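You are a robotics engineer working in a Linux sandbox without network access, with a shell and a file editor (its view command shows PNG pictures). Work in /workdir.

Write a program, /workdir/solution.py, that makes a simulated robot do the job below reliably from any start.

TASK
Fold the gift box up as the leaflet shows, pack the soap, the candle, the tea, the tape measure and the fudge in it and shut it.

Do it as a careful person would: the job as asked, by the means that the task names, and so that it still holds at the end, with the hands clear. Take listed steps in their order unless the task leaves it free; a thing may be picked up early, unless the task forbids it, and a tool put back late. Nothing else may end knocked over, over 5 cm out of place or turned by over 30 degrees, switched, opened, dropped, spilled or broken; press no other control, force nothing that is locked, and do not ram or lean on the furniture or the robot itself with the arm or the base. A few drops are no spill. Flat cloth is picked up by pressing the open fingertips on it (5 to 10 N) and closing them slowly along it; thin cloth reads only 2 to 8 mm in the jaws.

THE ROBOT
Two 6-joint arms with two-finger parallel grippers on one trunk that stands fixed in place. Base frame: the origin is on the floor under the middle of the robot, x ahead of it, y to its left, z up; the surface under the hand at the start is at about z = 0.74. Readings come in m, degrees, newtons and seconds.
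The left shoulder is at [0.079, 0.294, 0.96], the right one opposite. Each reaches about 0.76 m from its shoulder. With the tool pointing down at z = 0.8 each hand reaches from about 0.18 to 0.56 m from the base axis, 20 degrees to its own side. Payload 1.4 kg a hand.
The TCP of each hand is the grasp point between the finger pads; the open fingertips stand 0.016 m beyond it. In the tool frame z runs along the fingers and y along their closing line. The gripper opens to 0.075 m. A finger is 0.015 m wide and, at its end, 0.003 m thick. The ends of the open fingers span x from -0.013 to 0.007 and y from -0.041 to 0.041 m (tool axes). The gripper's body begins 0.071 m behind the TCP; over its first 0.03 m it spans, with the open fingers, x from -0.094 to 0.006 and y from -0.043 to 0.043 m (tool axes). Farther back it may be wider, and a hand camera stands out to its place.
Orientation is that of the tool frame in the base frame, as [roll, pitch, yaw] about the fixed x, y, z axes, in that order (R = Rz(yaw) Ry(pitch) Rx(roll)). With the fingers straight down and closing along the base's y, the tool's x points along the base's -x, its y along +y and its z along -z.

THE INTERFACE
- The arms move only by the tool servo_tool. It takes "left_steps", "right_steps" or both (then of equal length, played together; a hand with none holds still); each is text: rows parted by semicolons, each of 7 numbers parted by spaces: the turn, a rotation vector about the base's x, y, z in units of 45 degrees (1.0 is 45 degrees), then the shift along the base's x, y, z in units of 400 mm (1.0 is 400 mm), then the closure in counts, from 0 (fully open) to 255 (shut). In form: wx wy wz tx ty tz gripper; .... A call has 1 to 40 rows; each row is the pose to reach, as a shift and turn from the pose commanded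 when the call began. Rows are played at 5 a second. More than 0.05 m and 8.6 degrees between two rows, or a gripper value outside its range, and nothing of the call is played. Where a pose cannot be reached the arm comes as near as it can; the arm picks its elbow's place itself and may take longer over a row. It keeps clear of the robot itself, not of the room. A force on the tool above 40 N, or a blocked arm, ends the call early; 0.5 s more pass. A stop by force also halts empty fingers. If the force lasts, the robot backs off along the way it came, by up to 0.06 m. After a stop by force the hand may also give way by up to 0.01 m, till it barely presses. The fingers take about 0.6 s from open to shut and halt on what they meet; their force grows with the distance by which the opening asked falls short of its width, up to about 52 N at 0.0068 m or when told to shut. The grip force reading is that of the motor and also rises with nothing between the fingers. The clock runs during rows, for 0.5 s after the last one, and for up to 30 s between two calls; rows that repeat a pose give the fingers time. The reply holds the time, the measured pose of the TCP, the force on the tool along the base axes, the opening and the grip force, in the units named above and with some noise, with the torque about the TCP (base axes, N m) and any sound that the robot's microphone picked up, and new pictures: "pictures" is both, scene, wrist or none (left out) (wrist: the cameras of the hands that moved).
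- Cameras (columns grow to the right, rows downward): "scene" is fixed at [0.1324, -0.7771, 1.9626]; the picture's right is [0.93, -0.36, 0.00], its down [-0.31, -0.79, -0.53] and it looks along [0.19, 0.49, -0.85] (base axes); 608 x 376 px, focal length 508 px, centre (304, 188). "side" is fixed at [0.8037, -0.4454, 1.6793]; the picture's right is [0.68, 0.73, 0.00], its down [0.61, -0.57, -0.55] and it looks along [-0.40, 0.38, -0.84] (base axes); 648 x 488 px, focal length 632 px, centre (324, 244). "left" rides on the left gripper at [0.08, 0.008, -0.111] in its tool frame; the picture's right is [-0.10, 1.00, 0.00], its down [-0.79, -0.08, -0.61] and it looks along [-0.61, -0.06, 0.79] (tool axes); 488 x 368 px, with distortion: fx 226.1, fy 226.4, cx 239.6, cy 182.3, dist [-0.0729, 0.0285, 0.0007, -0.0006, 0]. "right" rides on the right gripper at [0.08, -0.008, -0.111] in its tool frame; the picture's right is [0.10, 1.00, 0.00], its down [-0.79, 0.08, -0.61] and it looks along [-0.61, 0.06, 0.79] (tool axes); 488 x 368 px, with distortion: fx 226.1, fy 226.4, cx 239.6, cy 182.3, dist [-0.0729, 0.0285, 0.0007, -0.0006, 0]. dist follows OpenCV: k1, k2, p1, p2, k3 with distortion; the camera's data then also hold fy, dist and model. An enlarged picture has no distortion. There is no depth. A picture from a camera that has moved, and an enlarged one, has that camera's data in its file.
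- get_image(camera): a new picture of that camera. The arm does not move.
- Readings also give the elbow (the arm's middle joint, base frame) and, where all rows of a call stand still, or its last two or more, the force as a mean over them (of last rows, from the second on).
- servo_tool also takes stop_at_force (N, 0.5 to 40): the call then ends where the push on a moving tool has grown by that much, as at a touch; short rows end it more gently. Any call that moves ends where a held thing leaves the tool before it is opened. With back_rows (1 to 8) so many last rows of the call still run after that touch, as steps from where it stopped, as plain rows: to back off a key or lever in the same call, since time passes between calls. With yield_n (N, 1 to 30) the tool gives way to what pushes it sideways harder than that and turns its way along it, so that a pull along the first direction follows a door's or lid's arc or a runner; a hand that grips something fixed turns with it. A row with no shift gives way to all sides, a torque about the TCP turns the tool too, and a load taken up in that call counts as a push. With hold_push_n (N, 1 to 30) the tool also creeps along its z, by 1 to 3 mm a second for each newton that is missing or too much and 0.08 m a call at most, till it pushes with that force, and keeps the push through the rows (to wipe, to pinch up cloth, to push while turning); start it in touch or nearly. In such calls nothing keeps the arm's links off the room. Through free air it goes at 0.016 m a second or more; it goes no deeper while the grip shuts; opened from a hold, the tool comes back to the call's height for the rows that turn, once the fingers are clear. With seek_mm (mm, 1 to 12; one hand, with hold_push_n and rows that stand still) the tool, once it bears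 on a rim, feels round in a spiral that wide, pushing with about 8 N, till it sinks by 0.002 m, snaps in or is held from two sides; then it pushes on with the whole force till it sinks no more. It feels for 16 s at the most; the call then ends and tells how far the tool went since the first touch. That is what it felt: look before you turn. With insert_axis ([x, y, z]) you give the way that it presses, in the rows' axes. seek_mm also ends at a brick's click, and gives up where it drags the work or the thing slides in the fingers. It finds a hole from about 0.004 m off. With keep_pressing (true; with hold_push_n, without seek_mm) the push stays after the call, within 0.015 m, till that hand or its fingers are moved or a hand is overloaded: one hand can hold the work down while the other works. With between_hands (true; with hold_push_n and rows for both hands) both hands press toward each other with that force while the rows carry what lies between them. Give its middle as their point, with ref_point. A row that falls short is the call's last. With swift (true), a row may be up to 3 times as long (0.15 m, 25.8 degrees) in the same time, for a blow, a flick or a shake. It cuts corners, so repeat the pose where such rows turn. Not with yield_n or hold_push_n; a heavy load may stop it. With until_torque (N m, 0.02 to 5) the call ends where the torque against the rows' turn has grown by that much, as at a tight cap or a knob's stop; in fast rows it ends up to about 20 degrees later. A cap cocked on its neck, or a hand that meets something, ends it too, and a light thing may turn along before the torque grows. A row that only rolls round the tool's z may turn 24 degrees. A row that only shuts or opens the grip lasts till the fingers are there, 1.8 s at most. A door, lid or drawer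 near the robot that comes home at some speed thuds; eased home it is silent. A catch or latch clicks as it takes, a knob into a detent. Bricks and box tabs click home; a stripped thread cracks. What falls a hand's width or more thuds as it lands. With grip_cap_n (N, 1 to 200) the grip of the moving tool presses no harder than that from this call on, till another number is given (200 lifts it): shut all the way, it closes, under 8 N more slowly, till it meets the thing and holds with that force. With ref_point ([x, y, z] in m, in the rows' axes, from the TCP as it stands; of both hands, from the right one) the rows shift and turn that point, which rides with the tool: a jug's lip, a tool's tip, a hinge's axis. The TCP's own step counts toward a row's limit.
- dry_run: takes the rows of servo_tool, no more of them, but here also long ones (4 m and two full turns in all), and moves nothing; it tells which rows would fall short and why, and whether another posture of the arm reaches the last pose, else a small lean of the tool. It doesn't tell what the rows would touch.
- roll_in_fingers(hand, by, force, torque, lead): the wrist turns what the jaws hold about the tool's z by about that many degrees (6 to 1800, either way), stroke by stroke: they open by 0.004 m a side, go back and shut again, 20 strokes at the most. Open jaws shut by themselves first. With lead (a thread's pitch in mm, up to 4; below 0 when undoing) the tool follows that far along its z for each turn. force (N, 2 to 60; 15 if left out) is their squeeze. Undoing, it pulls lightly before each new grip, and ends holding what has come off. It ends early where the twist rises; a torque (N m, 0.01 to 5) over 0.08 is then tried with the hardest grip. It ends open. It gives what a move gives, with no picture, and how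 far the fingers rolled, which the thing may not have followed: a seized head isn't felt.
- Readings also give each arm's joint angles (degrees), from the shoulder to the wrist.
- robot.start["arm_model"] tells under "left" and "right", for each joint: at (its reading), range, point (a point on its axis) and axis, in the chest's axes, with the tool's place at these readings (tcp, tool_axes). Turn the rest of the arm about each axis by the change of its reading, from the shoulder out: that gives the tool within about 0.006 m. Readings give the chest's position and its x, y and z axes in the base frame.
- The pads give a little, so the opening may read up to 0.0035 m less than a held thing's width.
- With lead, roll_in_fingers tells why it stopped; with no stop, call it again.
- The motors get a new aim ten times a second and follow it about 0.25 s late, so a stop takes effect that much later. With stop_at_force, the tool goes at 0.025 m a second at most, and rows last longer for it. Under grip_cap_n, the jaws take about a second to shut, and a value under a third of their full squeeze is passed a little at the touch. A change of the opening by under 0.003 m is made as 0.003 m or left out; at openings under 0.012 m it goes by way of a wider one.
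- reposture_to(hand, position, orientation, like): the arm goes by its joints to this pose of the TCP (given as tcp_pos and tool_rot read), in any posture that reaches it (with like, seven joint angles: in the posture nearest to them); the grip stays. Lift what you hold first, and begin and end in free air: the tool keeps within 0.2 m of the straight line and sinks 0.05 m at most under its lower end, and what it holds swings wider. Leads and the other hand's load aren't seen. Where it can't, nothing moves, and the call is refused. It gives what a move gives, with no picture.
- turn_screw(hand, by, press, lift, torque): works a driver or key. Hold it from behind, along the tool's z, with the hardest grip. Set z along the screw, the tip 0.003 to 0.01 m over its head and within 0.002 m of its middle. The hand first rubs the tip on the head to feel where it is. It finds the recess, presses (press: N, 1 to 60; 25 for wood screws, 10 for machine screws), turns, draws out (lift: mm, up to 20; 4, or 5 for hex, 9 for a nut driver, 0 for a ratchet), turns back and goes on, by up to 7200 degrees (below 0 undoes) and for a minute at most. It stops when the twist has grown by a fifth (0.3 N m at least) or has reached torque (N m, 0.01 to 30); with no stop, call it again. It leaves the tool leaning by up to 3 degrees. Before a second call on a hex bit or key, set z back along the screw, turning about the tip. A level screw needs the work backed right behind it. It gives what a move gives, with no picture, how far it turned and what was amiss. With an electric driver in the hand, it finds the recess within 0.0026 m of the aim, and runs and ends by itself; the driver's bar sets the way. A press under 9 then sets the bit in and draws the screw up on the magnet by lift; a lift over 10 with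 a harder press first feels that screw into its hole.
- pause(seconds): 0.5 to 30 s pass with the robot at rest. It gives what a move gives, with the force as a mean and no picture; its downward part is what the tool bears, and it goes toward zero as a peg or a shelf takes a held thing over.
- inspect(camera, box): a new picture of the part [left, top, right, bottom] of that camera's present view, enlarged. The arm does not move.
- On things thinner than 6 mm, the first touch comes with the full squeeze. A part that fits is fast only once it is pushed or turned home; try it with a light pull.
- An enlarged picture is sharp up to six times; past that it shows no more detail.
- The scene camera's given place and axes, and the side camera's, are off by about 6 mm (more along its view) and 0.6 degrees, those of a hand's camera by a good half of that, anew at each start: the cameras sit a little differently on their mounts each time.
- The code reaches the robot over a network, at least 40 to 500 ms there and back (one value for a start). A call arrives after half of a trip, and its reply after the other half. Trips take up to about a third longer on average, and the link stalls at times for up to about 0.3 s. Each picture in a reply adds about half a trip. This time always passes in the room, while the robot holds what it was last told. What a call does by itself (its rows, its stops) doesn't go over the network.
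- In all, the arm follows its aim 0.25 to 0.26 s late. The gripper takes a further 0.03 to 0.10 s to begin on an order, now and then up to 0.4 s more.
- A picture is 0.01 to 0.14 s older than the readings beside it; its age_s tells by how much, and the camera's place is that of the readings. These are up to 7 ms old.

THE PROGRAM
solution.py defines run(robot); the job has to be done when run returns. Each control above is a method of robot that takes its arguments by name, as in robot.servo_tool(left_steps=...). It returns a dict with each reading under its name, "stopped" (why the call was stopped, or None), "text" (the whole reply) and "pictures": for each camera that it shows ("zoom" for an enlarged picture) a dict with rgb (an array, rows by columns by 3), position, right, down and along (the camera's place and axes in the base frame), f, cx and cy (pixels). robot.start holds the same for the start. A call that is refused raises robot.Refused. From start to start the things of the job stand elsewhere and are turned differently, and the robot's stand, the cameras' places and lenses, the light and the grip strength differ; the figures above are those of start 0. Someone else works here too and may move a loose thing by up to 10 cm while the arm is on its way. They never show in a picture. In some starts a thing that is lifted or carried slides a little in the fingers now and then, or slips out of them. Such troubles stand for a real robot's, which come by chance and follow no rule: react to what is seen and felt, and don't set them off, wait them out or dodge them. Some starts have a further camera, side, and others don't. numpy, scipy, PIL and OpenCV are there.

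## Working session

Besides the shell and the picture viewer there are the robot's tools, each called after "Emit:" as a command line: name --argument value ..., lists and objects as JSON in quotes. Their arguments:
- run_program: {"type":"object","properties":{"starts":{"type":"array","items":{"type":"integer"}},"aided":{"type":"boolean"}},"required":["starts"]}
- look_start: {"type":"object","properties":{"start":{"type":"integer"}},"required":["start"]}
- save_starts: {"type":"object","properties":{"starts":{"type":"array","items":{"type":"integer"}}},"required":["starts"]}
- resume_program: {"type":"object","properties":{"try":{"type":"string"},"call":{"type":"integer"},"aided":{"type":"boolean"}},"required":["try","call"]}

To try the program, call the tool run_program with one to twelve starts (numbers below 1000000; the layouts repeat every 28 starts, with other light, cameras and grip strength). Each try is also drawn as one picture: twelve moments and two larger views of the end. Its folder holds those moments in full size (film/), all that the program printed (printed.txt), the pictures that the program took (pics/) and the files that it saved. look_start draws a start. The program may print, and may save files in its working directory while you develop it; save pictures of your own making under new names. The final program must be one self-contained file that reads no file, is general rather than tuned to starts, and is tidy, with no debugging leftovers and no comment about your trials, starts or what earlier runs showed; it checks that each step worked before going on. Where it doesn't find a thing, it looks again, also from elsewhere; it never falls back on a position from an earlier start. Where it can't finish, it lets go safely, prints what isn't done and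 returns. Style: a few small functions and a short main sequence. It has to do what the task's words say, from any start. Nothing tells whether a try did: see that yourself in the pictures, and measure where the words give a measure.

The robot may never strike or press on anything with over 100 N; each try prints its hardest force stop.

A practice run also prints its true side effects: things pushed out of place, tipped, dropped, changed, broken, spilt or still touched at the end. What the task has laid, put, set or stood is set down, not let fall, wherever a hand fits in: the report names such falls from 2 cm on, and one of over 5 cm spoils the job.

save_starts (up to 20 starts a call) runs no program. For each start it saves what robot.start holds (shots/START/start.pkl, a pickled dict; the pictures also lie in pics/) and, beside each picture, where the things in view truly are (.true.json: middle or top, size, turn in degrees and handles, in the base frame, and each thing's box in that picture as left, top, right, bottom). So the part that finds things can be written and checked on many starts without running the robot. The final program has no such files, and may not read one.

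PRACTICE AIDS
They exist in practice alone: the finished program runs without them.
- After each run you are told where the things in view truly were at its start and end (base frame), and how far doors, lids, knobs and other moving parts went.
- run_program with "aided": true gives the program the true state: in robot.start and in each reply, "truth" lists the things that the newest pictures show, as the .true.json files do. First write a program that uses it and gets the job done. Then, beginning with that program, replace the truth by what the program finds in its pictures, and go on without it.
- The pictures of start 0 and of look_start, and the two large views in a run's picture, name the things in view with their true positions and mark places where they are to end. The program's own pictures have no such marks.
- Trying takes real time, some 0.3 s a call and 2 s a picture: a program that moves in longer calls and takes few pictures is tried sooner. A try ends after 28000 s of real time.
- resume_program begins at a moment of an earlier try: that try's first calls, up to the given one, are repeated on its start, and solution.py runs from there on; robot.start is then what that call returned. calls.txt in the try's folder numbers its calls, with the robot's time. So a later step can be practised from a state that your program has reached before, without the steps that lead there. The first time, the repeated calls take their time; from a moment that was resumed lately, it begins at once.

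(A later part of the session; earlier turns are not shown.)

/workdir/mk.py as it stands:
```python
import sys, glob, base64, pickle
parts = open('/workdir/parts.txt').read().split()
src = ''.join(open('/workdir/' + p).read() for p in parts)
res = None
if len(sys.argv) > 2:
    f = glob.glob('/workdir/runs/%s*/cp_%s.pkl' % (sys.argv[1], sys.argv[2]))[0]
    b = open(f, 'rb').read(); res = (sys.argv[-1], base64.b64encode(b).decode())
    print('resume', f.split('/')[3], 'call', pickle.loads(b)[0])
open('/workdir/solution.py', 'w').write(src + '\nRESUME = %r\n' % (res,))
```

```bash
cd /workdir; cat dev/plan.py dev/slide.py dev/fold.py
```

```text
# ---------------------------------------------------------------- what is in the way

BOARD = np.array([[-.2, -.46, .83], [.187, .46, .9]])
SAFE = .085
TUCKED = np.radians([0, 0, 5, -35, 0, 0])


def hand_blocks(width):
    """The hand behind its fingertips, as blocks in their frame."""
    half = width / 2
    return np.array([[(-.055, -half - .02, -.086), (.006, half + .02, -.06)],
                     [(-.095, -max(.043, half + .03), -.116), (.006, max(.043, half + .03), -.086)],
                     [(-.076, -.031, -.215), (-.014, .031, -.116)],
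                     [(.06, -.024, -.155), (.108, .024, -.115)]])


def hand_points(width):
    return np.array([corner for block in hand_blocks(width) for corner in itertools.product(*block.T)])


def outside(P, block):
    return norm(np.maximum(np.maximum(block[0] - P, P - block[1]), 0))


def arm_points(arm, q, width, as_read=False):
    """Balls that stand for the fingertips, the hand and the arm up to its elbow: centres and radii."""
    F = frames(arm.hand, q) if as_read else [arm.stand @ T for T in frames(arm.hand, q + arm.offset)]
    hand = apply(F[5] @ FLANGE @ TIP, np.vstack([[(0, width / 2, -.01), (0, -width / 2, -.01)], hand_points(width)]))
    links = [apply(F[4], [(0, 0, 0), (.05, 0, 0), (0, 0, .074)]), apply(F[2], [(.18, 0, .06), (.1, 0, .06), (0, 0, 0)])]
    return np.concatenate([hand] + links, -2), np.r_[np.zeros(hand.shape[-2]), .04, .038, .05, .045, .045, .05]


def off_leaflet(job, P):
    u, v, z = np.moveaxis(apply(inv(job.leaflet), P), -1, 0)
    return np.maximum(abs(u) - job.leaflet_half, .3 * z - v)


def off_things(job, P):
    """How far points lie from the things on the table, where they are low enough to meet them."""
    gap = np.ones(P.shape[:-1])
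    for name, T in job.things.items():
        gap = np.minimum(gap, norm(P[..., :2] - T[:2, 3]) - THINGS[name].radius)
    return np.where(P[..., 2] < .035, gap, 1)


def room(job, hand, q, width):
    """How far the arm keeps from the robot's board and the leaflet; below 0 too where it meets the table or a thing."""
    P, r = arm_points(job.arms[hand], q, width)
    gap = (off_leaflet(job, P) - .015 - r).min(-1)
    near = (P[..., 0] - r).min(-1) < BOARD[1, 0] + .05
    gap[near] = np.minimum(gap[near], (outside(arm_points(job.arms[hand], q[near], width, True)[0], BOARD) - r).min(-1))
    gap[gap <= 0] = -1
    return np.where(((P[..., 2] - r)[..., 2:].min(-1) < .002) | (off_things(job, P[..., 2:-6, :]).min(-1) < 0), -1, gap)


def between_arms(job, q):
    (A, ra), (B, rb) = (arm_points(job.arms[hand], q[hand], job.arms[hand].width) for hand in SIDE)
    return (norm(A[..., :, None, :] - B[..., None, :, :]) - ra[:, None] - rb).min((-1, -2))


def ease(job, hand, T, width=.03, force=0):
    """How freely the arm takes these poses and presses down there: the degrees left to its joints, or 2 mm of room for each."""
    q = job.arms[hand].solve(T)
    score = leeway(q)
    able = score > 0
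    score[able] = np.minimum(score[able], room(job, hand, q[able], width) / .002 + 4)
    if force:
        give, strain = giving(hand, q[able], down(force))
        score[able] = np.minimum(score[able], np.minimum(leeway(q[able] + give) + 2, 60 * (1.1 - strain)))
    return score


def clear_of_box(T, width, points):
    P = apply(inv(T), points)
    return min(outside(P, block).min() for block in hand_blocks(width))


def travel(job, hand, T, width=None, height=SAFE):
    """Go by the joints to a pose in free air, high over the table on the way and tucked in if need be."""
    arm = job.arms[hand]
    start, end = arm.solve(arm.goal), arm.solve(T)
    width = arm.width if width is None else width
    routes = []
    for via in ([], [np.r_[(start[0] + end[0]) / 2, TUCKED[1:]]], [np.r_[start[0], TUCKED[1:]], np.r_[end[0], TUCKED[1:]]]):
        stops = [start] + via + [end]
        Q = np.vstack([start] + [np.linspace(a, b, 2 + int(abs(b - a).max() / .1))[1:] for a, b in zip(stops, stops[1:])])
        for _ in range(12):
            P, r = arm_points(arm, Q, WIDE)
            Q[(P[..., 2] - r).min(-1) < height, 1] -= .025
        other = job.arms[OTHER[hand]]
        gap = np.minimum(room(job, hand, Q, WIDE), between_arms(job, {hand: Q, other.hand: other.q}) - .02)
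        routes.append((min(gap.min(), gap[0], gap[-1], .03) - min(gap[0], gap[-1], .03) - .002 * len(via), Q))
    Q = max(routes, key=lambda route: route[0])[1]
    arm.trim = FREE
    job.play(hand, [(P, width, FREE) for P in arm.place(Q)] + [(T, width, FREE)])


def rest(job, hand):
    arm = job.arms[hand]
    if arm.push.any():
        back_off(job, hand)
    T = arm.place(np.r_[SIDE[hand] * np.radians(60), TUCKED[1:]])
    if apart(T, arm.goal)[0] > .01:
        travel(job, hand, T)


def back_off(job, hand, width=None, by=0.):
    """Let off any push, open the jaws so far, draw them back and lift them over the box."""
    arm = job.arms[hand]
    width = arm.width if width is None else width
    easing = [(arm.goal, arm.width, arm.push * part) for part in (.6, .3, 0)] + [(arm.goal, width, FREE)]
    out = arm.goal @ shift(z=-by)
    above = shift(z=max(0, .07 - out[2, 3] + width / 2 * abs(out[2, 1]))) @ out
    job.play(hand, easing + job.line(hand, out, above, step=.015, width=width), grip_cap_n=200)


@contextlib.contextmanager
def attempt(job, hand):
    """Try a move on the box. If the robot is stopped in it, lift the hands clear. Then see what it did."""
    try:
        yield
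    except Trouble as trouble:
        log('trying again:', trouble)
        for own, arm in job.arms.items():
            if arm.goal[2, 3] < .065:
                back_off(job, own, min(WIDE, job.opening(own) + .015))
    look_at_box(job, hand)


def upright(hand, p, yaw=None, lean=0., most=35, steady=False):
    """Fingers down on points p, leaning back toward the shoulder as far as the reach asks for; if steady, alike along a track."""
    d = p[..., :2] - SHOULDER[hand][:2]
    way = np.degrees(np.arctan2(d[..., 1], d[..., 0]))
    lean = np.clip((norm(d) - .43 + .5 * p[..., 2]) * 250, lean, most)
    lean = lean.max(0) if steady else lean
    return pose(p) @ spin('z', way) @ spin('y', -lean) @ spin('z', 0 if yaw is None else yaw - way) @ DOWN


# ---------------------------------------------------------------- where to have the box for a step


class Way:
    """One way to do a step: a hand, its key poses for any box poses, and the box's points that need the table under them."""

    def __init__(self, hand, poses, width=.03, cost=0., rests=(BALANCE,), forces=(), **how):
        self.hand, self.width, self.cost, self.rests, self.forces = hand, width, cost, rests, forces
        self.poses = poses if callable(poses) else lambda B: B[..., None, :, :] @ poses
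        self.__dict__.update(how)

    def score(self, job, B):
        score = np.full(len(B), 20.)
        able = apply(B, self.rests)[..., 0].min(-1) > job.edge + .025
        for T, force in itertools.zip_longest(np.moveaxis(self.poses(B), 1, 0), self.forces):
            score[able] = np.minimum(score[able], ease(job, self.hand, T[able], self.width, force))
            able &= score > 0
        return np.where(able, score - self.cost, -99)


def best(job, ways):
    scores = [way.score(job, job.box[None])[0] for way in ways]
    return ways[np.argmax(scores)], max(scores)


def on_the_way(A, B, n=8, part=1):
    """Box poses from A to each of B, turning about the box's balance point."""
    t = np.linspace(0, part, n + 1)
    a, b = apply(A, BALANCE), apply(B, BALANCE)[..., None, :]
    p = a + t[:, None] * (b - a)
    return planar(p[..., 0], p[..., 1], heading(A) + t * wrap(heading(B) - heading(A))[..., None]) @ shift(y=-BALANCE[1])


def lies_well(job, B):
    P = apply(B, rim(job.angles, .06))
    return ((apply(B, BALANCE)[..., 0] > job.edge + .045) & (off_leaflet(job, P).min(-1) > .03)
            & (off_things(job, P * (1, 1, 0)).min(-1) > .015) & (P[..., 0].min(-1) > .08) & (abs(P[..., 1]).max(-1) < job.half_table))


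def find_spot(job, steps):
    """The box pose near the present one that suits all these steps best, as do the poses round it, and how well."""
    x, y, turn = np.meshgrid(job.edge + np.arange(.04, .33, .015), np.arange(-.3, .31, .02), job.square + np.arange(-80, 81, 8))
    B = planar(x.ravel(), y.ravel(), turn.ravel()) @ shift(y=-BALANCE[1])
    score = np.where(lies_well(job, B), 12., -99)
    for ways in steps:
        left = score > 0
        score[left] = np.minimum(score[left], np.max([way.score(job, B[left]) for way in ways], 0))
    around = minimum_filter(score.clip(-3).reshape(x.shape), footprint=generate_binary_structure(3, 1)).ravel()
    score = np.where(score > 0, (score + around) / 2, -99)
    far = norm(apply(B, BALANCE) - apply(job.box, BALANCE)) + abs(wrap(heading(B) - heading(job.box))) * .003
    top = np.argsort(20 * far - score)[:200]
    k = top[np.argmax((score - 20 * far)[top] - 50 * ~lies_well(job, on_the_way(job.box, B[top])[:, 3:]).all(-1))]
    return B[k], score[k]


# ---------------------------------------------------------------- sliding the box about

SLACK = .012
PRESS_POINTS = ([('base', x, y) for x in (-.04, 0, .04) for y in (-.045, 0, .045)]
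                + [('LID', x, y) for x in (-.04, 0, .04) for y in (.03, .085, .13)]
                + [(name, x, .025) for name in ('FW', 'IW', 'LF') for x in (-.045, .045)])


def press_points(job):
    """Points of the box that lie flat on the table, in its frame."""
    frames = folded(job.angles)
    return np.array([apply(frames[name], (x, y, CARD / 2)) for name, x, y in PRESS_POINTS if frames[name][2, 2] > .998])


def plan_drag(job, path):
    """A point for each hand to press on, and how many poses of the path they can lead the box through."""
    points = press_points(job)
    P = apply(path, points)
    raised = rim(job.angles)
    raised = raised[raised[:, 2] > .012]
    able, q = {}, {}
    for hand, arm in job.arms.items():
        T = upright(hand, P, most=40, steady=True)
        q[hand] = arm.solve(T)
        able[hand] = np.minimum(ease(job, hand, T, 0, 15), ease(job, hand, shift(z=.06) @ T, 0)) - 99 * (P[..., 0] < job.edge + .02)
        if len(raised):
            able[hand] -= 99 * np.array([[clear_of_box(tip, 0, apply(B, raised)) < .008 for tip in tips] for B, tips in zip(path, T)])
    gap = between_arms(job, {'left': q['left'][:, :, None], 'right': q['right'][:, None]})
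    score = np.minimum(np.minimum(able['left'][:, :, None], able['right'][:, None]), (gap - .03) / .003)
    span = norm(points[:, None] - points)
    score = np.minimum.accumulate(score - 99 * (span < .15))
    n = (score > 1).sum(0)
    i, j = np.unravel_index(np.argmax(10 * n + .5 * np.where(score > 1, score, 10).min(0).clip(0, 10) + 12 * span.clip(0, .3)), n.shape)
    return {'left': points[i], 'right': points[j]}, n[i, j]


def drag(job, tracks, force=16):
    """Press shut fingertips on something flat and lead them along their tracks: they grip it better than the table does."""
    poses = {hand: upright(hand, P, most=40, steady=True) for hand, P in tracks.items()}
    for hand in sorted(poses, key=lambda hand: apart(job.arms[hand].goal, poses[hand][0])[0]):
        travel(job, hand, shift(z=.07) @ poses[hand][0], 0)
        job.move(hand, shift(z=.008) @ poses[hand][0], step=.02)
    paths = {}
    for hand, T in poses.items():
        way = np.gradient(tracks[hand], axis=0)
        pulls = np.c_[.47 * force * way / (norm(way)[:, None] + .0005), 0 * way]
        paths[hand] = ([(T[0], 0, push) for push in [FREE] + job.arms[hand].pressing(T[0], down(force))]
                       + [(P, 0, down(force) + pull) for P, pull in zip(T, pulls)] + [(T[-1], 0, down(force) + pulls[-1])] * 2
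                       + [(T[-1], 0, down(force) * part) for part in (1, .6, .3, 0)]
                       + [(shift(z=z) @ T[-1], 0, FREE) for z in (.01, .03, .05, .07)])
    job.play_together(paths)


def slide_box(job, spot):
    """Slide the box toward the spot with both hands, as far as one hold goes."""
    path = on_the_way(job.box, spot, 10)
    points, n = plan_drag(job, path)
    log('drag %d/11 by' % n, *[I_(p[:2] * 1000) for p in points.values()])
    if n < 2:
        raise Trouble('no hold to slide the box by')
    for hand in SIDE:
        rest(job, hand)
    far = max(norm(apply(path[n - 1], p) - apply(path[0], p)) for p in points.values())
    path, job.box = on_the_way(job.box, path[n - 1], 3 + int(far / .008), 1 + SLACK / (far + .003)), path[n - 1]
    with attempt(job, 'left'):
        drag(job, {hand: apply(path, p) for hand, p in points.items()})


def arrange(job, steps, later=()):
    """Have the box where these steps can be done, if possible the later ones too, and return the way for each."""
    spot = None
    for _ in range(7):
        ways, scores = zip(*(best(job, ways) for ways in steps()))
        if min(scores) > (5 if spot is None else 2):
            return ways
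        if spot is None:
            spot, score = find_spot(job, steps() + list(later))
            if score < 7:
                spot, score = find_spot(job, steps())
            log('spot %s %.0f score %.1f (here %.1f)' % (spot[:2, 3].round(3), heading(spot), score, min(scores)))
            if score < min(scores) + 2 and min(scores) > 0:
                return ways
            if score < 0:
                break
        slide_box(job, spot)
    raise Trouble('found no place for the box that suits the next step')


# ---------------------------------------------------------------- folding a panel up between the fingers

BEND = {'RS': 156, 'LS': 156, 'IW': 45, 'RLW': 170, 'LLW': 170, 'LF': 162}
STANDS = {'RS': 79, 'LS': 79, 'IW': 4.5, 'RLW': 87, 'LLW': 87, 'LF': 80}


def unit(degrees):
    return np.array([0, np.cos(np.radians(degrees)), np.sin(np.radians(degrees))])


def tilt(job, name):
    return job.angles[name] + job.angles['WT'] * (name == 'IW')


def tilted(name, angle):
    """The angles of the creases that bend when a panel is tilted so far; the inner wall has two."""
    return {'WT': angle / 2, 'IW': angle / 2} if name == 'IW' else {name: angle}


class Straddle:
    """The hand astride a crease, closing across it. Points are in the crease's frame, with y outward and z up."""

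    def __init__(self, job, name, along, flip, slant):
        self.name = name
        self.crease = folded({**job.angles, **tilted(name, 0)})[next(iter(tilted(name, 0)))] @ shift(along)
        self.turn = spin('z', 90 - 90 * flip) @ spin('y', -slant)

    def edge(self, angle):
        """The lower corner of the panel's free edge."""
        return (self.name == 'IW') * WIDTH['WT'] * unit(angle / 2) + WIDTH[self.name] * unit(angle) + CARD / 2 * unit(angle - 90)

    def jaws(self, B, inner, lean, opening, *forces):
        """Pose, opening and push, given the inner fingertip's place and the lean toward the inside."""
        H = B @ self.crease
        T = H @ pose(inner + opening / 2 * unit(lean) + (0, 0, .003 * max(0, unit(lean)[2]))) @ spin('x', 180 + lean) @ self.turn
        return T, opening, FREE + wrench(T, *((apply(H, p), H[:3, :3] @ f) for p, f in forces))


class Stroke(Straddle):
    """One fingertip holds the card down inside a crease, while the other finger brings the panel up and over.

    The panel's edge cannot slide on the pad until it stands steeply to the closing line, so at first the
    hand rolls with it. A flat panel thus rises only a little; the next stroke gets farther round it."""

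    def __init__(self, job, name, along, flip, slant, most):
        super().__init__(job, name, along, flip, slant)
        self.start = tilt(job, name)
        self.flat = self.edge(self.start)[2] < .0045
        free = WIDE - self.edge(self.start)[1]
        inside = max(.012, free / 2 - .002) if self.flat else np.clip(free - .008, .012, WIDTH[name] + .008)
        self.inner = np.array([0, -inside, CARD / 2])
        self.steps, most = [], min(most, 30 if self.flat else 90)
        grip = 0 if self.flat else (self.edge(self.start) - self.inner)[2]
        for angle in np.arange(self.start, BEND[name] + 1.75, 3.5):
            span, over = self.edge(angle) - self.inner, .8 * WIDTH[name] * unit(angle) + CARD / 2 * unit(angle - 90) - self.inner
            rolling = np.degrees(np.arctan2(span[2], span[1]) - np.arcsin(min(1, grip / norm(span))))
            if (rolling > most + 1 and angle - most < 58) or (angle - 90 > most and (inside * unit(most)[2] < .019 or inside < WIDTH[name] * unit(180 - angle)[1] + .005)):
                break
            lean = min(most, max(rolling, angle - 85))
            self.steps.append((angle, lean if angle < 130 else min(lean, np.degrees(np.arctan2(over[2], over[1])))))

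    def touch(self, angle, lean):
        """Where the outer finger meets the panel."""
        beyond = (self.edge(angle) - self.inner) @ unit(lean + 90) / (unit(angle) @ unit(lean + 90))
        return self.edge(angle) - unit(angle) * (beyond if angle - 90 > lean else 0)

    def row(self, B, angle, lean, opening=None, force=23):
        outer, bend = self.touch(angle, lean), min(1, (angle - self.start) / 12)
        lift = CREASE / norm(outer) * bend * unit(angle + 90)
        return self.jaws(B, self.inner, lean, opening or (outer - self.inner) @ unit(lean), (outer, lift), (self.inner, (0, -4 * bend, -force) - lift))


def strokes(job, name):
    ways, card = [], rim(job.angles, without=[name, 'IW', 'WT'])
    span = {'RS': .06, 'LS': .06, 'IW': 0}.get(name, .03)
    for along, flip, slant, most in itertools.product(np.arange(-span, span + .001, .03), (1, -1), (-12, 0, 12), (38, 30)):
        stroke = Stroke(job, name, along if span else -.008 * flip, flip, slant, most)
        steepest = max(stroke.steps, key=lambda step: step[::-1])
        first, last = (stroke.row(np.eye(4), *step, WIDE)[0] for step in (stroke.steps[0], steepest))
        keys = np.array([first, stroke.row(np.eye(4), *steepest)[0], shift(z=.06) @ first, last @ shift(z=-.04)])
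        if min(clear_of_box(T, width, card) for T, width in zip(keys, (WIDE, .03, WIDE, WIDE))) > .005:
            cost = abs(along) * 30 + abs(slant) * .2 + (38 - most) * .5
            rests = apply(stroke.crease, [stroke.inner, stroke.edge(0) * stroke.flat])
            ways += [Way(hand, keys, .07, cost, rests, [21, 15], stroke=stroke) for hand in SIDE]
    return ways


def make_stroke(job, name, way):
    hand, stroke, B = way.hand, way.stroke, job.box
    first, last = stroke.steps[0], stroke.steps[-1]
    rows = [stroke.row(B, *step) for step in stroke.steps]
    T, _, push = stroke.row(B, first[0], -stroke.flat, WIDE)
    rest(job, OTHER[hand])
    travel(job, hand, shift(z=.07) @ T, WIDE, height=.06)
    job.move(hand, shift(z=.009) @ T, step=.012)
    job.settle(hand)
    job.press(hand, T, push)
    note(job, 'pressed %s inside %.0f to %.0f lean %.0f' % (name, -1000 * stroke.inner[1], *last))
    if stroke.flat:
        tight, cap = .014, 18
        closing = [(T, width, push) for width in np.r_[np.linspace(WIDE, rows[0][1], 5), [rows[0][1] - tight] * 5]]
    else:
        tight, cap = .003, 14 if last[0] < 135 else 20
        closing = [stroke.row(B, *first, width) for width in np.linspace(WIDE, rows[0][1], 4)]
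        closing += [(rows[0][0], rows[0][1] - .006, rows[0][2])] * 2
    job.play(hand, closing, grip_cap_n=cap)
    note(job, 'closed')
    if job.opening(hand) < rows[0][1] - .01:
        raise Trouble('the finger missed the edge')
    job.play(hand, [(T, width - tight, push) for T, width, push in rows[1:] + rows[-1:] * 4], pictures='wrist')
    note(job, 'top')
    job.angles.update(tilted(name, .6 * (last[0] - 12 * len(tilted(name, 0)))))
    steepest = max(stroke.steps, key=lambda step: step[::-1])
    undo = rows[:stroke.steps.index(steepest):-2]
    job.play(hand, undo + [stroke.row(B, *steepest, width, 20) for width in np.r_[np.arange(stroke.row(B, *steepest)[1], WIDE, .004), WIDE]])
    back_off(job, hand, WIDE, .04)


def fold_up(job, name):
    for _ in range(12):
        if tilt(job, name) > STANDS[name]:
            return
        way, = arrange(job, lambda: [strokes(job, name)])
        with attempt(job, way.hand):
            make_stroke(job, name, way)
    raise Trouble('the %s does not stay up' % name)
```

```bash
cd /workdir; cat dev/tray.py dev/pack.py dev/job.py dev/dbg.py dev/aid.py
```

```text
# ---------------------------------------------------------------- ears and front wall: one hand works, one holds the box down


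EAR_BEND = 150


def pins(hand, places):
    def way(x, y):
        poses = lambda B: upright(hand, apply(B, [(x, y, CARD), (x, y, .07)]), None, 4, 14)
        return Way(hand, poses, .06, abs(x) * 40, [(x, y, 0)], [14])
    return [way(x, y) for x, y in places]


def pin(job, ways, work, poses, force):
    """Hold the box down with open fingertips, as far from the working hand as need be."""
    q = job.arms[work].solve(poses)

    def worth(way):
        T = way.poses(job.box)[0]
        gap = min(between_arms(job, {work: q, way.hand: job.arms[way.hand].solve(T)}).min(),
                  clear_of_box(T, way.width, apply(poses, hand_points(.05)).reshape(-1, 3)), clear_of_box(poses, .05, apply(T, hand_points(way.width))))
        return min(way.score(job, job.box[None])[0], 12) - 400 * max(0, .05 - gap) - 30 * norm(T[:2, 3] - poses[0, :2, 3]), gap
    way = max(ways, key=worth)
    T, above = way.poses(job.box)
    note(job, 'pin at %s: %s' % (way.rests, np.round(worth(way), 3)))
    travel(job, way.hand, above, way.width)
    job.move(way.hand, shift(z=.01) @ T, step=.02)
    job.press(way.hand, T, down(force))


def ear_hold(job, name, flip, angles):
    """Poses that hold an ear by its faces from above, its side wall upright."""
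    side = PANELS[name][0]
    E = np.array([folded({**job.angles, side: 90, name: angle})[name] for angle in angles])
    return planar(*apply(E, (0, .044, 0))[:, :2].T, np.degrees(np.arctan2(flip * E[:, 1, 1], flip * E[:, 0, 1]))) @ shift(z=.025) @ DOWN


def ear_steps(job, name):
    hand = job.front if name[1] == 'F' else OTHER[job.front]
    ways = []
    for flip in (1, -1):
        T = ear_hold(job, name, flip, (job.angles[name], 50, 100, EAR_BEND, 90))
        ways.append(Way(hand, np.r_[T, shift(z=.045) @ T[[0, -1]]], .03, flip=flip))
    places = itertools.product((-.03, 0, .03), (.06, .116, .17, .21) if name[1] == 'F' else (-.06, -.116, -.17))
    return [ways, pins(OTHER[hand], places)]


def turn_ear(job, name, way):
    hand = way.hand
    T = ear_hold(job, name, way.flip, np.r_[np.arange(job.angles[name], EAR_BEND, 6), [EAR_BEND] * 10, np.linspace(EAR_BEND, 96, 10)])
    T = job.box @ T
    if not job.arms[OTHER[hand]].push.any():
        rest(job, hand)
        pin(job, ear_steps(job, name)[1], hand, T, 14)
    top = apply(job.box @ folded(job.angles)[name], (0, .044, 0))
    top = 2 * top - apply(job.box @ folded({**job.angles, PANELS[name][0]: 90})[name], (0, .044, 0))
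    over = pose((*top[:2], .025), T[0, :3, :3])
    travel(job, hand, shift(z=.05) @ over, .065)
    job.move(hand, over, step=.015)
    job.play(hand, [(between(over, T[0], t), .065 * (1 - t), FREE) for t in (.2, .4, .6, .8, 1, 1, 1, 1, 1, 1)], grip_cap_n=20)
    note(job, 'holds ' + name)
    job.play(hand, [(P, 0, FREE) for P in T[:-10]], pictures='wrist'); note(job, 'top')
    job.play(hand, [(P, 0, FREE) for P in T[-10:]])
    job.angles[name] = 88
    back_off(job, hand, .035)


def fold_ear(job, name, then=None):
    for _ in range(4):
        if job.angles[name] > 80:
            return
        way = arrange(job, lambda: ear_steps(job, name), ear_steps(job, then) if then else [])[0]
        with attempt(job, way.hand):
            turn_ear(job, name, way)
    raise Trouble('the ear %s does not stay in' % name)


def fold_ears(job):
    for first, second in (('RFE', 'LFE'), ('RBE', 'LBE')):
        fold_ear(job, first, second)
        fold_ear(job, second)
        for hand in SIDE:
            rest(job, hand)


class Front(Straddle):
    """The hand across the front wall, which rises together with the inner wall as one long flap."""

    REACH = WIDTH['FW'] + WIDTH['WT'] + WIDTH['IW']

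    def __init__(self, job, flip, slant):
        super().__init__(job, 'FW', 0, flip, slant)
        self.wall, self.fold = (job.angles['FW'], min(tilt(job, 'IW'), 130)) if job.angles['FW'] > 30 else (48, 10)

    def by_outer(self, B, outer, lean, opening, force=(0, 0, 0)):
        return self.jaws(B, outer - opening * unit(lean), lean, opening, (outer, force))

    def lifting(self, B):
        """The outer finger slips under the flap's edge and carries it up."""
        rows = [self.by_outer(B, vec(0, self.REACH + .014, z), -35, .05) for z in (.06, .04, .025, .012, .006, .002)]
        rows += [self.by_outer(B, vec(0, self.REACH + y, 0), -35, .05, (0, -2, -3)) for y in np.arange(.014, -.009, -.0025)]
        for angle in np.arange(2, 89, 3.5):
            radius, lean, opening, thrust = (np.interp(angle, (0, 40, 88), v) for v in ((.096, .086, .084), (-35, -30, -15), (.05, .04, .03), (4, 2, 0)))
            rows.append(self.by_outer(B, radius * unit(angle), lean, opening, 3 * min(1, angle / 12) * unit(angle + 90) - thrust * unit(angle)))
        return rows + rows[-1:] * 2 + [self.by_outer(B, radius * unit(angle), -15, .03) for radius, angle in ((.09, 70), (.1, 55), (.12, 50), (.14, 50))]

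    def wiping(self, B, wall, fold, press, inward):
        """The inner finger wipes the inner wall down, while the outer one backs the front wall."""
        out, along = unit(wall - 90), np.interp(fold, (110, 150), (.037, .043))
        inner = WIDTH['FW'] * unit(wall) + WIDTH['WT'] * unit(wall + fold / 2) + along * unit(wall + fold) + CARD / 2 * unit(wall + fold - 90)
        inner = inner + vec(0, np.interp(fold, (70, 110), (.003, 0)), 0)
        lean = np.interp(fold, (90, 150), (-20, -5))
        opening = .055 if fold < 75 or wall < 78 else (np.interp(fold, (75, 105), (.012, CARD / 2)) - inner @ out) / (unit(lean) @ out)
        wipe = press * (unit(wall + 90 + fold) + np.interp(fold, (110, 125), (0, .6)) * unit(wall + fold))
        return self.jaws(B, inner, lean, opening, (inner, wipe), (inner + opening * unit(lean), -inward * out))

    def rolling(self, B):
        """Midway the front wall has to lean out, or it stands between the sides and these keep the ears too high."""
        keys = [(90, 22, 8, 0), (90, 44, 8, 0), (90, 65, 8, 0), (84, 80, 8, -2), (80, 95, 8, -2), (80, 110, 8, 0),
                (80, 125, 8, 3), (82, 140, 8, 6), (85, 150, 8, 9), (87, 160, 7, 10)]
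        keys = [key for key in keys if key[1] > self.fold]
        if self.fold < 85:
            keys = [(wall, self.fold, press, 0) for wall, press in zip(np.linspace(self.wall - 18, 90, 4), (0, 0, 2, 3))] + keys
            rows = [self.wiping(B, *keys[0])]
        else:
            rows = [self.by_outer(B, .032 * unit(wall) + CARD / 2 * unit(wall - 90), -30, WIDE, force * unit(wall + 90))
                    for wall, force in np.linspace((self.wall - 15, 0), (80, 7), 10)]
            keys = keys[:1] + keys
        rows = [(shift(z=z) @ rows[0][0], *rows[0][1:]) for z in (.06, .04, .02)] + rows
        return rows + [self.wiping(B, *key) for a, b in zip(keys, keys[1:]) for key in np.linspace(a, b, 5)[1:]]

    def seating(self, B, downward):
        T, _, push = self.by_outer(B, vec(0, CARD / 2, .009), 0, .011, (0, -4, -downward))
        return [(T, 0, push)] * 6


def front_steps(job):
    ways = []
    for flip, slant in itertools.product((1, -1), (-15, 0, 15)):
        front = Front(job, flip, slant)
        rows = front.rolling(np.eye(4))[::-1] + front.lifting(np.eye(4)) * (job.angles['FW'] <= 30)
        keys = [row[0] for row in rows[::6]]
        ways.append(Way(job.front, np.array(keys), .05, abs(slant) * .2, [(0, -.085, 0), (0, -.21, 0)], [8], front=front))
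    holds = []
    for yaw, slant in itertools.product((0, 90, 180, 270), (-15, 0, 15)):
        T = shift(0, .035, CARD) @ spin('y', slant) @ spin('x', -26) @ spin('z', yaw) @ DOWN
        holds.append(Way(OTHER[job.front], np.array([T, shift(z=.07) @ T]), 0, abs(slant) * .1, [(0, .035, 0)], [18]))
    return [ways, holds]


def roll_front(job, way):
    hand, other = way.hand, job.arms[OTHER[way.hand]]
    lifting, rolling = way.front.lifting(job.box), way.front.rolling(job.box)
    rest(job, hand)
    pin(job, front_steps(job)[1], hand, np.array([row[0] for row in lifting + rolling]), 18)
    pinned = (other.goal, other.width, other.push)
    if job.angles['FW'] <= 30:
        travel(job, hand, lifting[0][0], lifting[0][1], height=.06)
        job.play(hand, lifting)
    travel(job, hand, rolling[0][0], rolling[0][1], height=.08)
    job.play(hand, rolling[:-24], grip_cap_n=14)
    parts = [(rolling[k:][:4] + [rolling[k + 3]], 14) for k in range(-24, 0, 4)]
    for rows, cap in parts + [(way.front.seating(job.box, downward), cap) for downward, cap in ((0, 30), (0, 200), (-8, 200), (15, 200), (15, 20))]:
        with contextlib.suppress(Slipped):
            job.play_together({hand: rows, other.hand: [pinned] * len(rows)}, grip_cap_n=cap, pictures='wrist')
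        note(job, 'rolling')
    back_off(job, hand, .03)
    back_off(job, other.hand)


def lock_front(job):
    for _ in range(2):
        if job.angles['FW'] <= 30:
            fold_up(job, 'IW')
        way = arrange(job, lambda: front_steps(job))[0]
        with attempt(job, way.hand):
            roll_front(job, way)
        if tilt(job, 'IW') > 165:
            return
    raise Trouble('the inner wall does not click in')


# ---------------------------------------------------------------- moving the things

LOW_HOLD = .007


def grips(name, slants, skews=(0,), shifts=(0,)):
    """Fingertip poses in a thing's frame, across its narrow side, and how much each is worth less."""
    turn, slant, skew, back = (a.ravel() for a in np.meshgrid(np.arange(0, 360, THINGS[name].alike), slants, skews, shifts))
    G = spin('z', turn) @ shift(-back, 0, LOW_HOLD + abs(slant) * 1e-4) @ spin('z', skew) @ spin('y', -slant) @ DOWN
    return G, abs(slant) * .1 + abs(skew) * .2 + back * 200


def free_of_others(job, name, T, width):
    """Whether the fingers, open so wide, miss the other things."""
    P = apply(T, [(x, y * (width / 2 + .004), 0) for x in (-.015, .006) for y in (1, -1)])
    free = np.ones(T.shape[:-2], bool)
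    for other, place in job.things.items():
        if other != name:
            free &= (abs(apply(inv(place), P)[..., :2]) > np.array([THINGS[other].length, THINGS[other].width]) / 2 + .002).any(-1).all(-1)
    return free


def plan_carry(job, name, places, worth, G, cost):
    """The best hand, grip and place to take a thing to, with its score."""
    found = []
    for hand in SIDE:
        T = job.things[name] @ G
        pick = np.minimum(ease(job, hand, T, WIDE), ease(job, hand, T @ shift(z=-.05), WIDE)) - 10 * ~free_of_others(job, name, T, .07)
        for k in np.flatnonzero(pick > 1):
            put = np.minimum(ease(job, hand, places @ G[k], .06), ease(job, hand, shift(z=.06) @ places @ G[k], .06))
            score = np.where(put > 3, np.minimum(np.minimum(put, pick[k]), 12) - cost[k] + worth, -99)
            found.append((score.max(), hand, G[k], places[score.argmax()]))
    return max(found, key=lambda f: f[0], default=(-99, None, None, None))


def pick_up(job, name, hand, G):
    T = job.things[name] @ G
    job.move(hand, T @ shift(z=-.045), step=.02, width=WIDE)
    job.move(hand, T, step=.01, hold=1)
    job.grip(hand, 0, 7, grip_cap_n=THINGS[name].squeeze)
    note(job, 'picked ' + name)
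    return job.opening(hand) > THINGS[name].width - .008


def parking(job, name):
    """Places at the table's ends, and what each is worth."""
    x, y, turn = (a.ravel() for a in np.meshgrid(job.edge + np.arange(.065, .34, .015), [.5, .53, .56], np.arange(-60, 300, 30)))
    y = y * np.sign(job.things[name][1, 3])
    P = planar(x, y, turn)
    free = off_leaflet(job, P[:, :3, 3]) > .1
    for other, place in job.things.items():
        if other != name and abs(place[1, 3]) > .4:
            free &= norm(P[:, :2, 3] - place[:2, 3]) > .095
    way = np.degrees(np.arctan2(abs(y) - .3, x - .06)) * np.sign(y)
    return P[free], (40 * (abs(y) - .53) - 30 * (x - job.edge) - .05 * abs(wrap(turn - way, 180)))[free]


def park(job, name):
    score, hand, G, place = plan_carry(job, name, *parking(job, name), *grips(name, (-10, 0, 10, 20, 30, 40, 48), (-25, 0, 25), (0, .012)))
    if score < -50:
        raise Trouble('the %s is out of reach' % name)
    rest(job, OTHER[hand])
    travel(job, hand, job.things[name] @ G @ shift(z=-.08), WIDE)
    if pick_up(job, name, hand, G):
        job.move(hand, shift(z=.03) @ job.arms[hand].goal, step=.015)
        travel(job, hand, shift(z=.03) @ place @ G, height=.04)
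        job.move(hand, shift(z=-.001) @ place @ G, step=.008, hold=1)
        job.things[name] = place
    job.grip(hand, WIDE, 3, grip_cap_n=200)
    job.move(hand, job.arms[hand].goal @ shift(z=-.06), step=.02)
    look_at_box(job, hand)


def clear_table(job):
    for _ in range(10):
        near = [name for name, T in job.things.items() if abs(T[1, 3]) < .485]
        if not near:
            return
        park(job, max(near, key=lambda name: abs(job.things[name][1, 3])))


class Job(Rig):
    """The robot, and what it knows of the table and all that is on it."""

    def __init__(self, robot):
        super().__init__(robot)
        self.angles = dict.fromkeys(PANELS, 0.)
        self.things = {}


import pickle, base64, time
np.set_printoptions(precision=4, suppress=True, linewidth=170)
_LOG = open('out.txt', 'w')
_N = [0]
def log(*a):
    print(*a, file=_LOG, flush=True)
def box_pose(truth):
    b = [t for t in truth if t['name'] == 'gift box']
    return planar(*b[0]['centre'][:2], b[0]['yaw']) if b else None
def short(n):
    return ''.join(w[0] for w in n.split()).upper() if n not in ('lid',) else 'LID'
def true_angles(r):
    return {short(t['name'][9:]): round(t['now'], 1) for t in r.get('truth', []) if 'now' in t}
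def cal8(g):
    x = np.array([0.01322, 0.00102, -0.00486, 0.0014, -0.02191, 0.00088, -0.01167, 0.00363, 0.00643, 0.0281, 0.00969, -0.00982, -0.00143, -0.00138, -0.01006, -0.0001, 0.00406, 0.00419, -0.01617, 0.00846, 0.00167, 0.05641, 0.02362, 0.02681, -0.0016, -0.00121, 0.00245, -0.00284, 0.00526, 0.0042])
    for h, k in (('left', 6), ('right', 18)):
        a = g.arms[h]
        a.stand = pose((0, 0, .22)) @ twist(x[:6]) @ pose((0, 0, -.96)); a.offset = x[k:k + 6]; a.goal = a.tip()
I_ = lambda v: ','.join('%.0f' % x for x in v)
_A = {}
def changed(g):
    new = {k: v for k, v in true_angles(g.now).items() if abs(v - _A.get(k, 0)) > .7}
    _A.update(new)
    return ' '.join('%s=%.1f' % kv for kv in sorted(new.items()))
def note(g, tag=''):
    B = g.box; t = box_pose(g.now.get('truth', []))
    b = '' if t is None else 'box ' + I_(np.r_[(inv(B) @ t)[:2, 3] * 1000, heading(inv(B) @ t)])
    log('[%d %.0fs]' % (_N[0], g.now['time_s']), tag, changed(g), '|', b,
        *['| %s %s d %s F %s w %.1f f %.0f' % (h[0], I_((inv(B) @ a.tip())[:3, 3] * 1000), I_(B[:3, :3].T @ (a.tip() - a.goal)[:3, 3] * 1000), I_(B[:3, :3].T @ g.now[h + '_wrist_force']),
          g.now[h + '_grip_width'] * 1000, g.now[h + '_grasp_force']) for h, a in g.arms.items() if a.goal[2, 3] < .11])
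_SH = []
def closeup(g, h, w=60, c=(240, 160)):
    z = g.robot.inspect(camera=h, box=[c[0] - w, c[1] - w * 3 // 4, c[0] + w, c[1] + w * 3 // 4])
    add_shot(z['pictures']['zoom']['rgb'][::-1, ::-1])
def fixed_view(g, cam='side', at=(0, 0, .02), w=70):
    p = g.robot.start['pictures'].get(cam) or g.robot.get_image(camera=cam)['pictures'][cam]
    X = np.array([p['right'], p['down'], p['along']]) @ (apply(g.box, at) + (0, 0, .74) - p['position'])
    c = (p['cx'] + p['f'] * X[0] / X[2], p['cy'] + p['f'] * X[1] / X[2])
    z = g.robot.inspect(camera=cam, box=[int(v) for v in (c[0] - w, c[1] - w * 3 // 4, c[0] + w, c[1] + w * 3 // 4)])
    add_shot(z['pictures']['zoom']['rgb']); return z
def add_shot(im, n=4):
    im = cv2.resize(np.ascontiguousarray(im), (400, 300), interpolation=cv2.INTER_AREA)
    im = (255 * (im / 255.) ** .7).astype(np.uint8).copy()
    cv2.putText(im, str(len(_SH)), (4, 16), 0, .6, (255, 255, 0), 2)
    _SH.append(im); S = _SH + [0 * im] * (-len(_SH) % n)
    cv2.imwrite('sheet.png', np.vstack([np.hstack(S[i:i + n]) for i in range(0, len(S), n)])[..., ::-1])
class Counted:
    def __init__(self, robot):
        self.robot, self.start, self.Refused = robot, robot.start, robot.Refused
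    def __getattr__(self, name):
        def call(**k):
            _N[0] += 1
            r = getattr(self.robot, name)(**k)
            for l in r.get('text', '').split('\n'):
                if not l.startswith(('time_s', 'left_', 'right_', 'chest', 'left joints', 'right joints', 'truth', 'stops so far')) and l.strip() and name in ('servo_tool', 'pause'): log('  NOTE', _N[0], l[:200])
            return r
        return call
def checkpoint(g, name, say=1):
    d = {k: v for k, v in g.__dict__.items() if k not in ('robot', 'now', 'arms', 'pics')}
    pickle.dump((_N[0], d, {h: a.__dict__ for h, a in g.arms.items()}), open('cp_%s.pkl' % name, 'wb'))
    if say: log('CHECKPOINT', name, _N[0])
def restore(g, blob):
    _N[0], d, arms = pickle.loads(base64.b64decode(blob))
    g.__dict__.update(d)
    for h, a in arms.items(): g.arms[h].__dict__.update(a if 'way' in a else dict(a, way=np.sign(a['lead']), lead=np.sign(a['lead'])))
def stages(robot, steps):
    r = Counted(robot)
    if RESUME and 'left_joint angles' not in r.start: r.start = r.pause(seconds=.5); extra = 1
    else: extra = 0
    g = Job(r)
    if RESUME:
        restore(g, RESUME[1]); _N[0] += extra; steps = steps[[n for n, _ in steps].index(RESUME[0]) + 1:]
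    try:
        for name, step in steps:
            step(g); checkpoint(g, name)
    except Trouble as e:
        log('TROUBLE', e); note(g)


def use_truth(job, r):
    B = box_pose(r.get('truth', []))
    if B is not None: job.box = B
    job.angles.update(true_angles(r))
    for t in r.get('truth', []):
        if t['name'] in THINGS: job.things[t['name']] = planar(*t['centre'][:2], t['yaw'])
def look_at_box(job, hand):
    r = job.robot.servo_tool(**{hand + '_steps': '0 0 0 0 0 0 %d' % round(255 * (1 - job.arms[hand].width / .075))}, pictures='scene')
    job.take(r); note(job, 'look'); use_truth(job, r); checkpoint(job, str(_N[0]), 0)
def aided_start(job):
    cal8(job); use_truth(job, job.robot.start)
    job.edge, job.half_table, job.leaflet, job.leaflet_half = .255, .6, planar(.68, -.12, -95), .22
    job.square = 180 if abs(heading(job.box)) > 90 else 0
    job.front = 'left' if job.square else 'right'
def peek(job, hand, tag):
    r = job.robot.get_image(camera=hand)
    log('   ', tag, ' '.join('%s=%.0f' % kv for kv in sorted(true_angles(r).items()) if abs(kv[1]) > 1))
```

```bash
cd /workdir; sed -i 's/first\[0\], -stroke.flat, WIDE/first[0], -1 * stroke.flat, WIDE/' dev/fold.py; python3 mk.py 057 seat; cat show.sh; cat dev/fake.py; cat tmp/lib.py
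```

```text
resume 057_start8 call 378
#!/bin/bash
d=$(ls -d /workdir/runs/*${1}* | tail -1); sed 's/array//g; s/ w 0.0 f 4.//g' $d/out.txt | cut -c1-${2:-170}; tail -5 $d/printed.txt; echo $d
"""Kinematic stand-in for dry checks: python3 dev/fake.py START"""
import sys, pickle, json, glob, os, runpy, numpy as np
sys.path.insert(0, '/workdir/dev')
from kin import *
class Fake:
    class Refused(Exception): pass
    def __init__(self, n):
        self.start = pickle.load(open('/workdir/shots/%d/start.pkl' % n, 'rb'))
        tr = {t['name']: t for f in glob.glob('/workdir/shots/%d/pics/*.true.json' % n) for t in json.load(open(f))['things']}
        self.now = dict(self.start); self.start['truth'] = list(tr.values())
        self.T = {h: fk(h, joints(h, self.start)) for h in SIDE}; self.calls = 0
    def servo_tool(self, **k):
        self.calls += 1
        r = dict(self.now, stopped=None, text='')
        for h in SIDE:
            if h + '_steps' in k:
                rows = np.array([x.split() for x in k[h + '_steps'].split(';')], float)
                for x in rows:
                    T = pose(self.T[h][:3, 3] + .4 * x[3:6], Rotation.from_rotvec(x[:3] * np.pi / 4).as_matrix() @ self.T[h][:3, :3])
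                    if leeway(ik(h, T)) < .01: print('call', self.calls, h, 'leeway', round(leeway(ik(h, T)), 1), T[:3, 3].round(3), np.degrees(ik(h, T)).round())
                self.T[h] = T; q = np.degrees(ik(h, T)); s = SIDE[h]
                r[h + '_joint angles'] = [-s * q[0], q[1], 0, q[2] + 90, q[3] + 90, s * q[4] + 90, s * q[5]]
                r[h + '_grip_width'] = max(.06 if k.get("grip_cap_n", 99) < 19 else .003, .075 * (1 - rows[-1, 6] / 255)); r['time_s'] += .2 * len(rows) + .8
        self.now = r
        return r
    def inspect(self, **k): return {'pictures': {'zoom': self.start['pictures']['left']}}
    def dry_run(self, **k): return {'text': 'every row is in reach'}
    def get_image(self, camera): return {'pictures': {camera: self.start['pictures'][camera]}}
    def pause(self, seconds): self.now['time_s'] += seconds; return dict(self.now)
if __name__ == '__main__':
    os.makedirs('/tmp/fk', exist_ok=True); os.chdir('/tmp/fk')
    f = Fake(int(sys.argv[1]))
    runpy.run_path('/workdir/solution.py')['run'](f)
    print('ok', f.calls)
import sys, pickle, re, json, glob, numpy as np
sys.path.insert(0, '/workdir/dev')
_src = ''.join(open('/workdir/' + p).read() for p in open('/workdir/parts.txt').read().split() if p != 'tmp/e.py').replace("open('out.txt', 'w')", "sys.stdout")
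exec(compile(_src, 'solution', 'exec'))
from fake import Fake
def fake_job(n, things=False):
    job = Job(Fake(n)); aided_start(job)
    for a in job.arms.values(): a.stand, a.offset = shift(z=-.74), np.zeros(6)
    if not things: job.things = {}
    return job
```

Emit:
resume_program --try "runs/057_start8" --call 378 --aided true

```text
start 8: the program ran to its end; ended at 1360 s after 153 calls; force stops 0; side effects: none; picture: runs/060_start8/film.png
truly, at the start (base frame, m): gift box middle [0.424, 0.001, 0.741], turned -173.0 degrees; soap middle [0.319, 0.248, 0.75], turned 177.0 degrees; gift box inside top [0.424, -0.001, 0.743], turned -173.0 degrees; candle middle [0.412, 0.268, 0.75], turned 73.0 degrees; tea middle [0.542, 0.242, 0.75], turned -84.0 degrees; tape measure middle [0.35, -0.38, 0.749], turned 42.0 degrees; fudge middle [0.391, -0.501, 0.75], turned 57.0 degrees; gift box right lid wing middle [0.353, -0.241, 0.741], turned to 0.0 degrees (shut 90.0, open 0.0); gift box right back ear middle [0.329, -0.128, 0.741], turned to 0.0 degrees (shut 90.0, open 0.0); gift box lid middle [0.453, -0.224, 0.741], turned to 0.0 degrees (shut 90.0, open 0.0); gift box back wall middle [0.439, -0.114, 0.741], turned to -0.0 degrees (shut 90.0, open 0.0); gift box right side middle [0.313, -0.013, 0.741], turned to 0.0 degrees (shut 90.0, open 0.0); gift box lid flap middle [0.467, -0.33, 0.741], turned to 0.0 degrees (shut 90.0, open 0.0); gift box left lid wing middle [0.554, -0.214, 0.741], turned to 0.0 degrees (shut 90.0, open 0.0); gift box left back ear middle [0.549, -0.099, 0.741], turned to 0.0 degrees (shut 90.0, open 0.0); gift box left side middle [0.534, 0.016, 0.741], turned to 0.0 degrees (shut 90.0, open 0.0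)
truly, at the end (base frame, m): gift box middle [0.433, 0.048, 0.742], turned -178.0 degrees; soap middle [0.402, 0.567, 0.75], turned -150.0 degrees; gift box inside top [0.433, 0.046, 0.743], turned -178.0 degrees; candle middle [0.313, 0.562, 0.75], turned 29.0 degrees; tape measure middle [0.47, -0.558, 0.749], turned -31.0 degrees; fudge middle [0.391, -0.501, 0.75], turned 57.0 degrees; gift box lid flap middle [0.447, -0.266, 0.762], turned to 89.2 degrees (shut 90.0, open 0.0); gift box lid middle [0.443, -0.18, 0.741], turned to 0.0 degrees (shut 90.0, open 0.0); gift box right lid wing middle [0.363, -0.186, 0.761], turned to 94.4 degrees (shut 90.0, open 0.0); gift box left lid wing middle [0.529, -0.179, 0.76], turned to 79.2 degrees (shut 90.0, open 0.0); gift box back wall middle [0.438, -0.069, 0.742], turned to -0.0 degrees (shut 90.0, open 0.0); gift box right back ear middle [0.378, -0.047, 0.766], turned to 81.8 degrees (shut 90.0, open 0.0); gift box left back ear middle [0.497, -0.042, 0.766], turned to 81.5 degrees (shut 90.0, open 0.0); gift box right side middle [0.347, 0.044, 0.766], turned to 89.2 degrees (shut 90.0, open 0.0); gift box left side middle [0.52, 0.051, 0.766], turned to 89.2 degrees (shut 90.0, open 0.0); leaflet middle [0.777, -0.1, 0.873], turned -103.0 degrees
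truly, parts that move: gift box right lid wing turns from 90 (shut) to 0 (open) degrees: 0 at the start, 0 to 171.2 on the way, 94.4 at the end; gift box right back ear turns from 90 (shut) to 0 (open) degrees: 0 at the start, 0 to 82.3 on the way, 81.8 at the end; gift box lid turns from 90 (shut) to 0 (open) degrees: 0 at the start, 0 to 0.2 on the way, 0 at the end; gift box back wall turns from 90 (shut) to 0 (open) degrees: -0 at the start, -0.2 to -0 on the way, -0 at the end; gift box right side turns from 90 (shut) to 0 (open) degrees: 0 at the start, 0 to 89.3 on the way, 89.2 at the end; gift box lid flap turns from 90 (shut) to 0 (open) degrees: 0 at the start, 0 to 162.1 on the way, 89.2 at the end; gift box left lid wing turns from 90 (shut) to 0 (open) degrees: 0 at the start, 0 to 172 on the way, 79.2 at the end; gift box left back ear turns from 90 (shut) to 0 (open) degrees: 0 at the start, 0 to 82.1 on the way, 81.5 at the end
```

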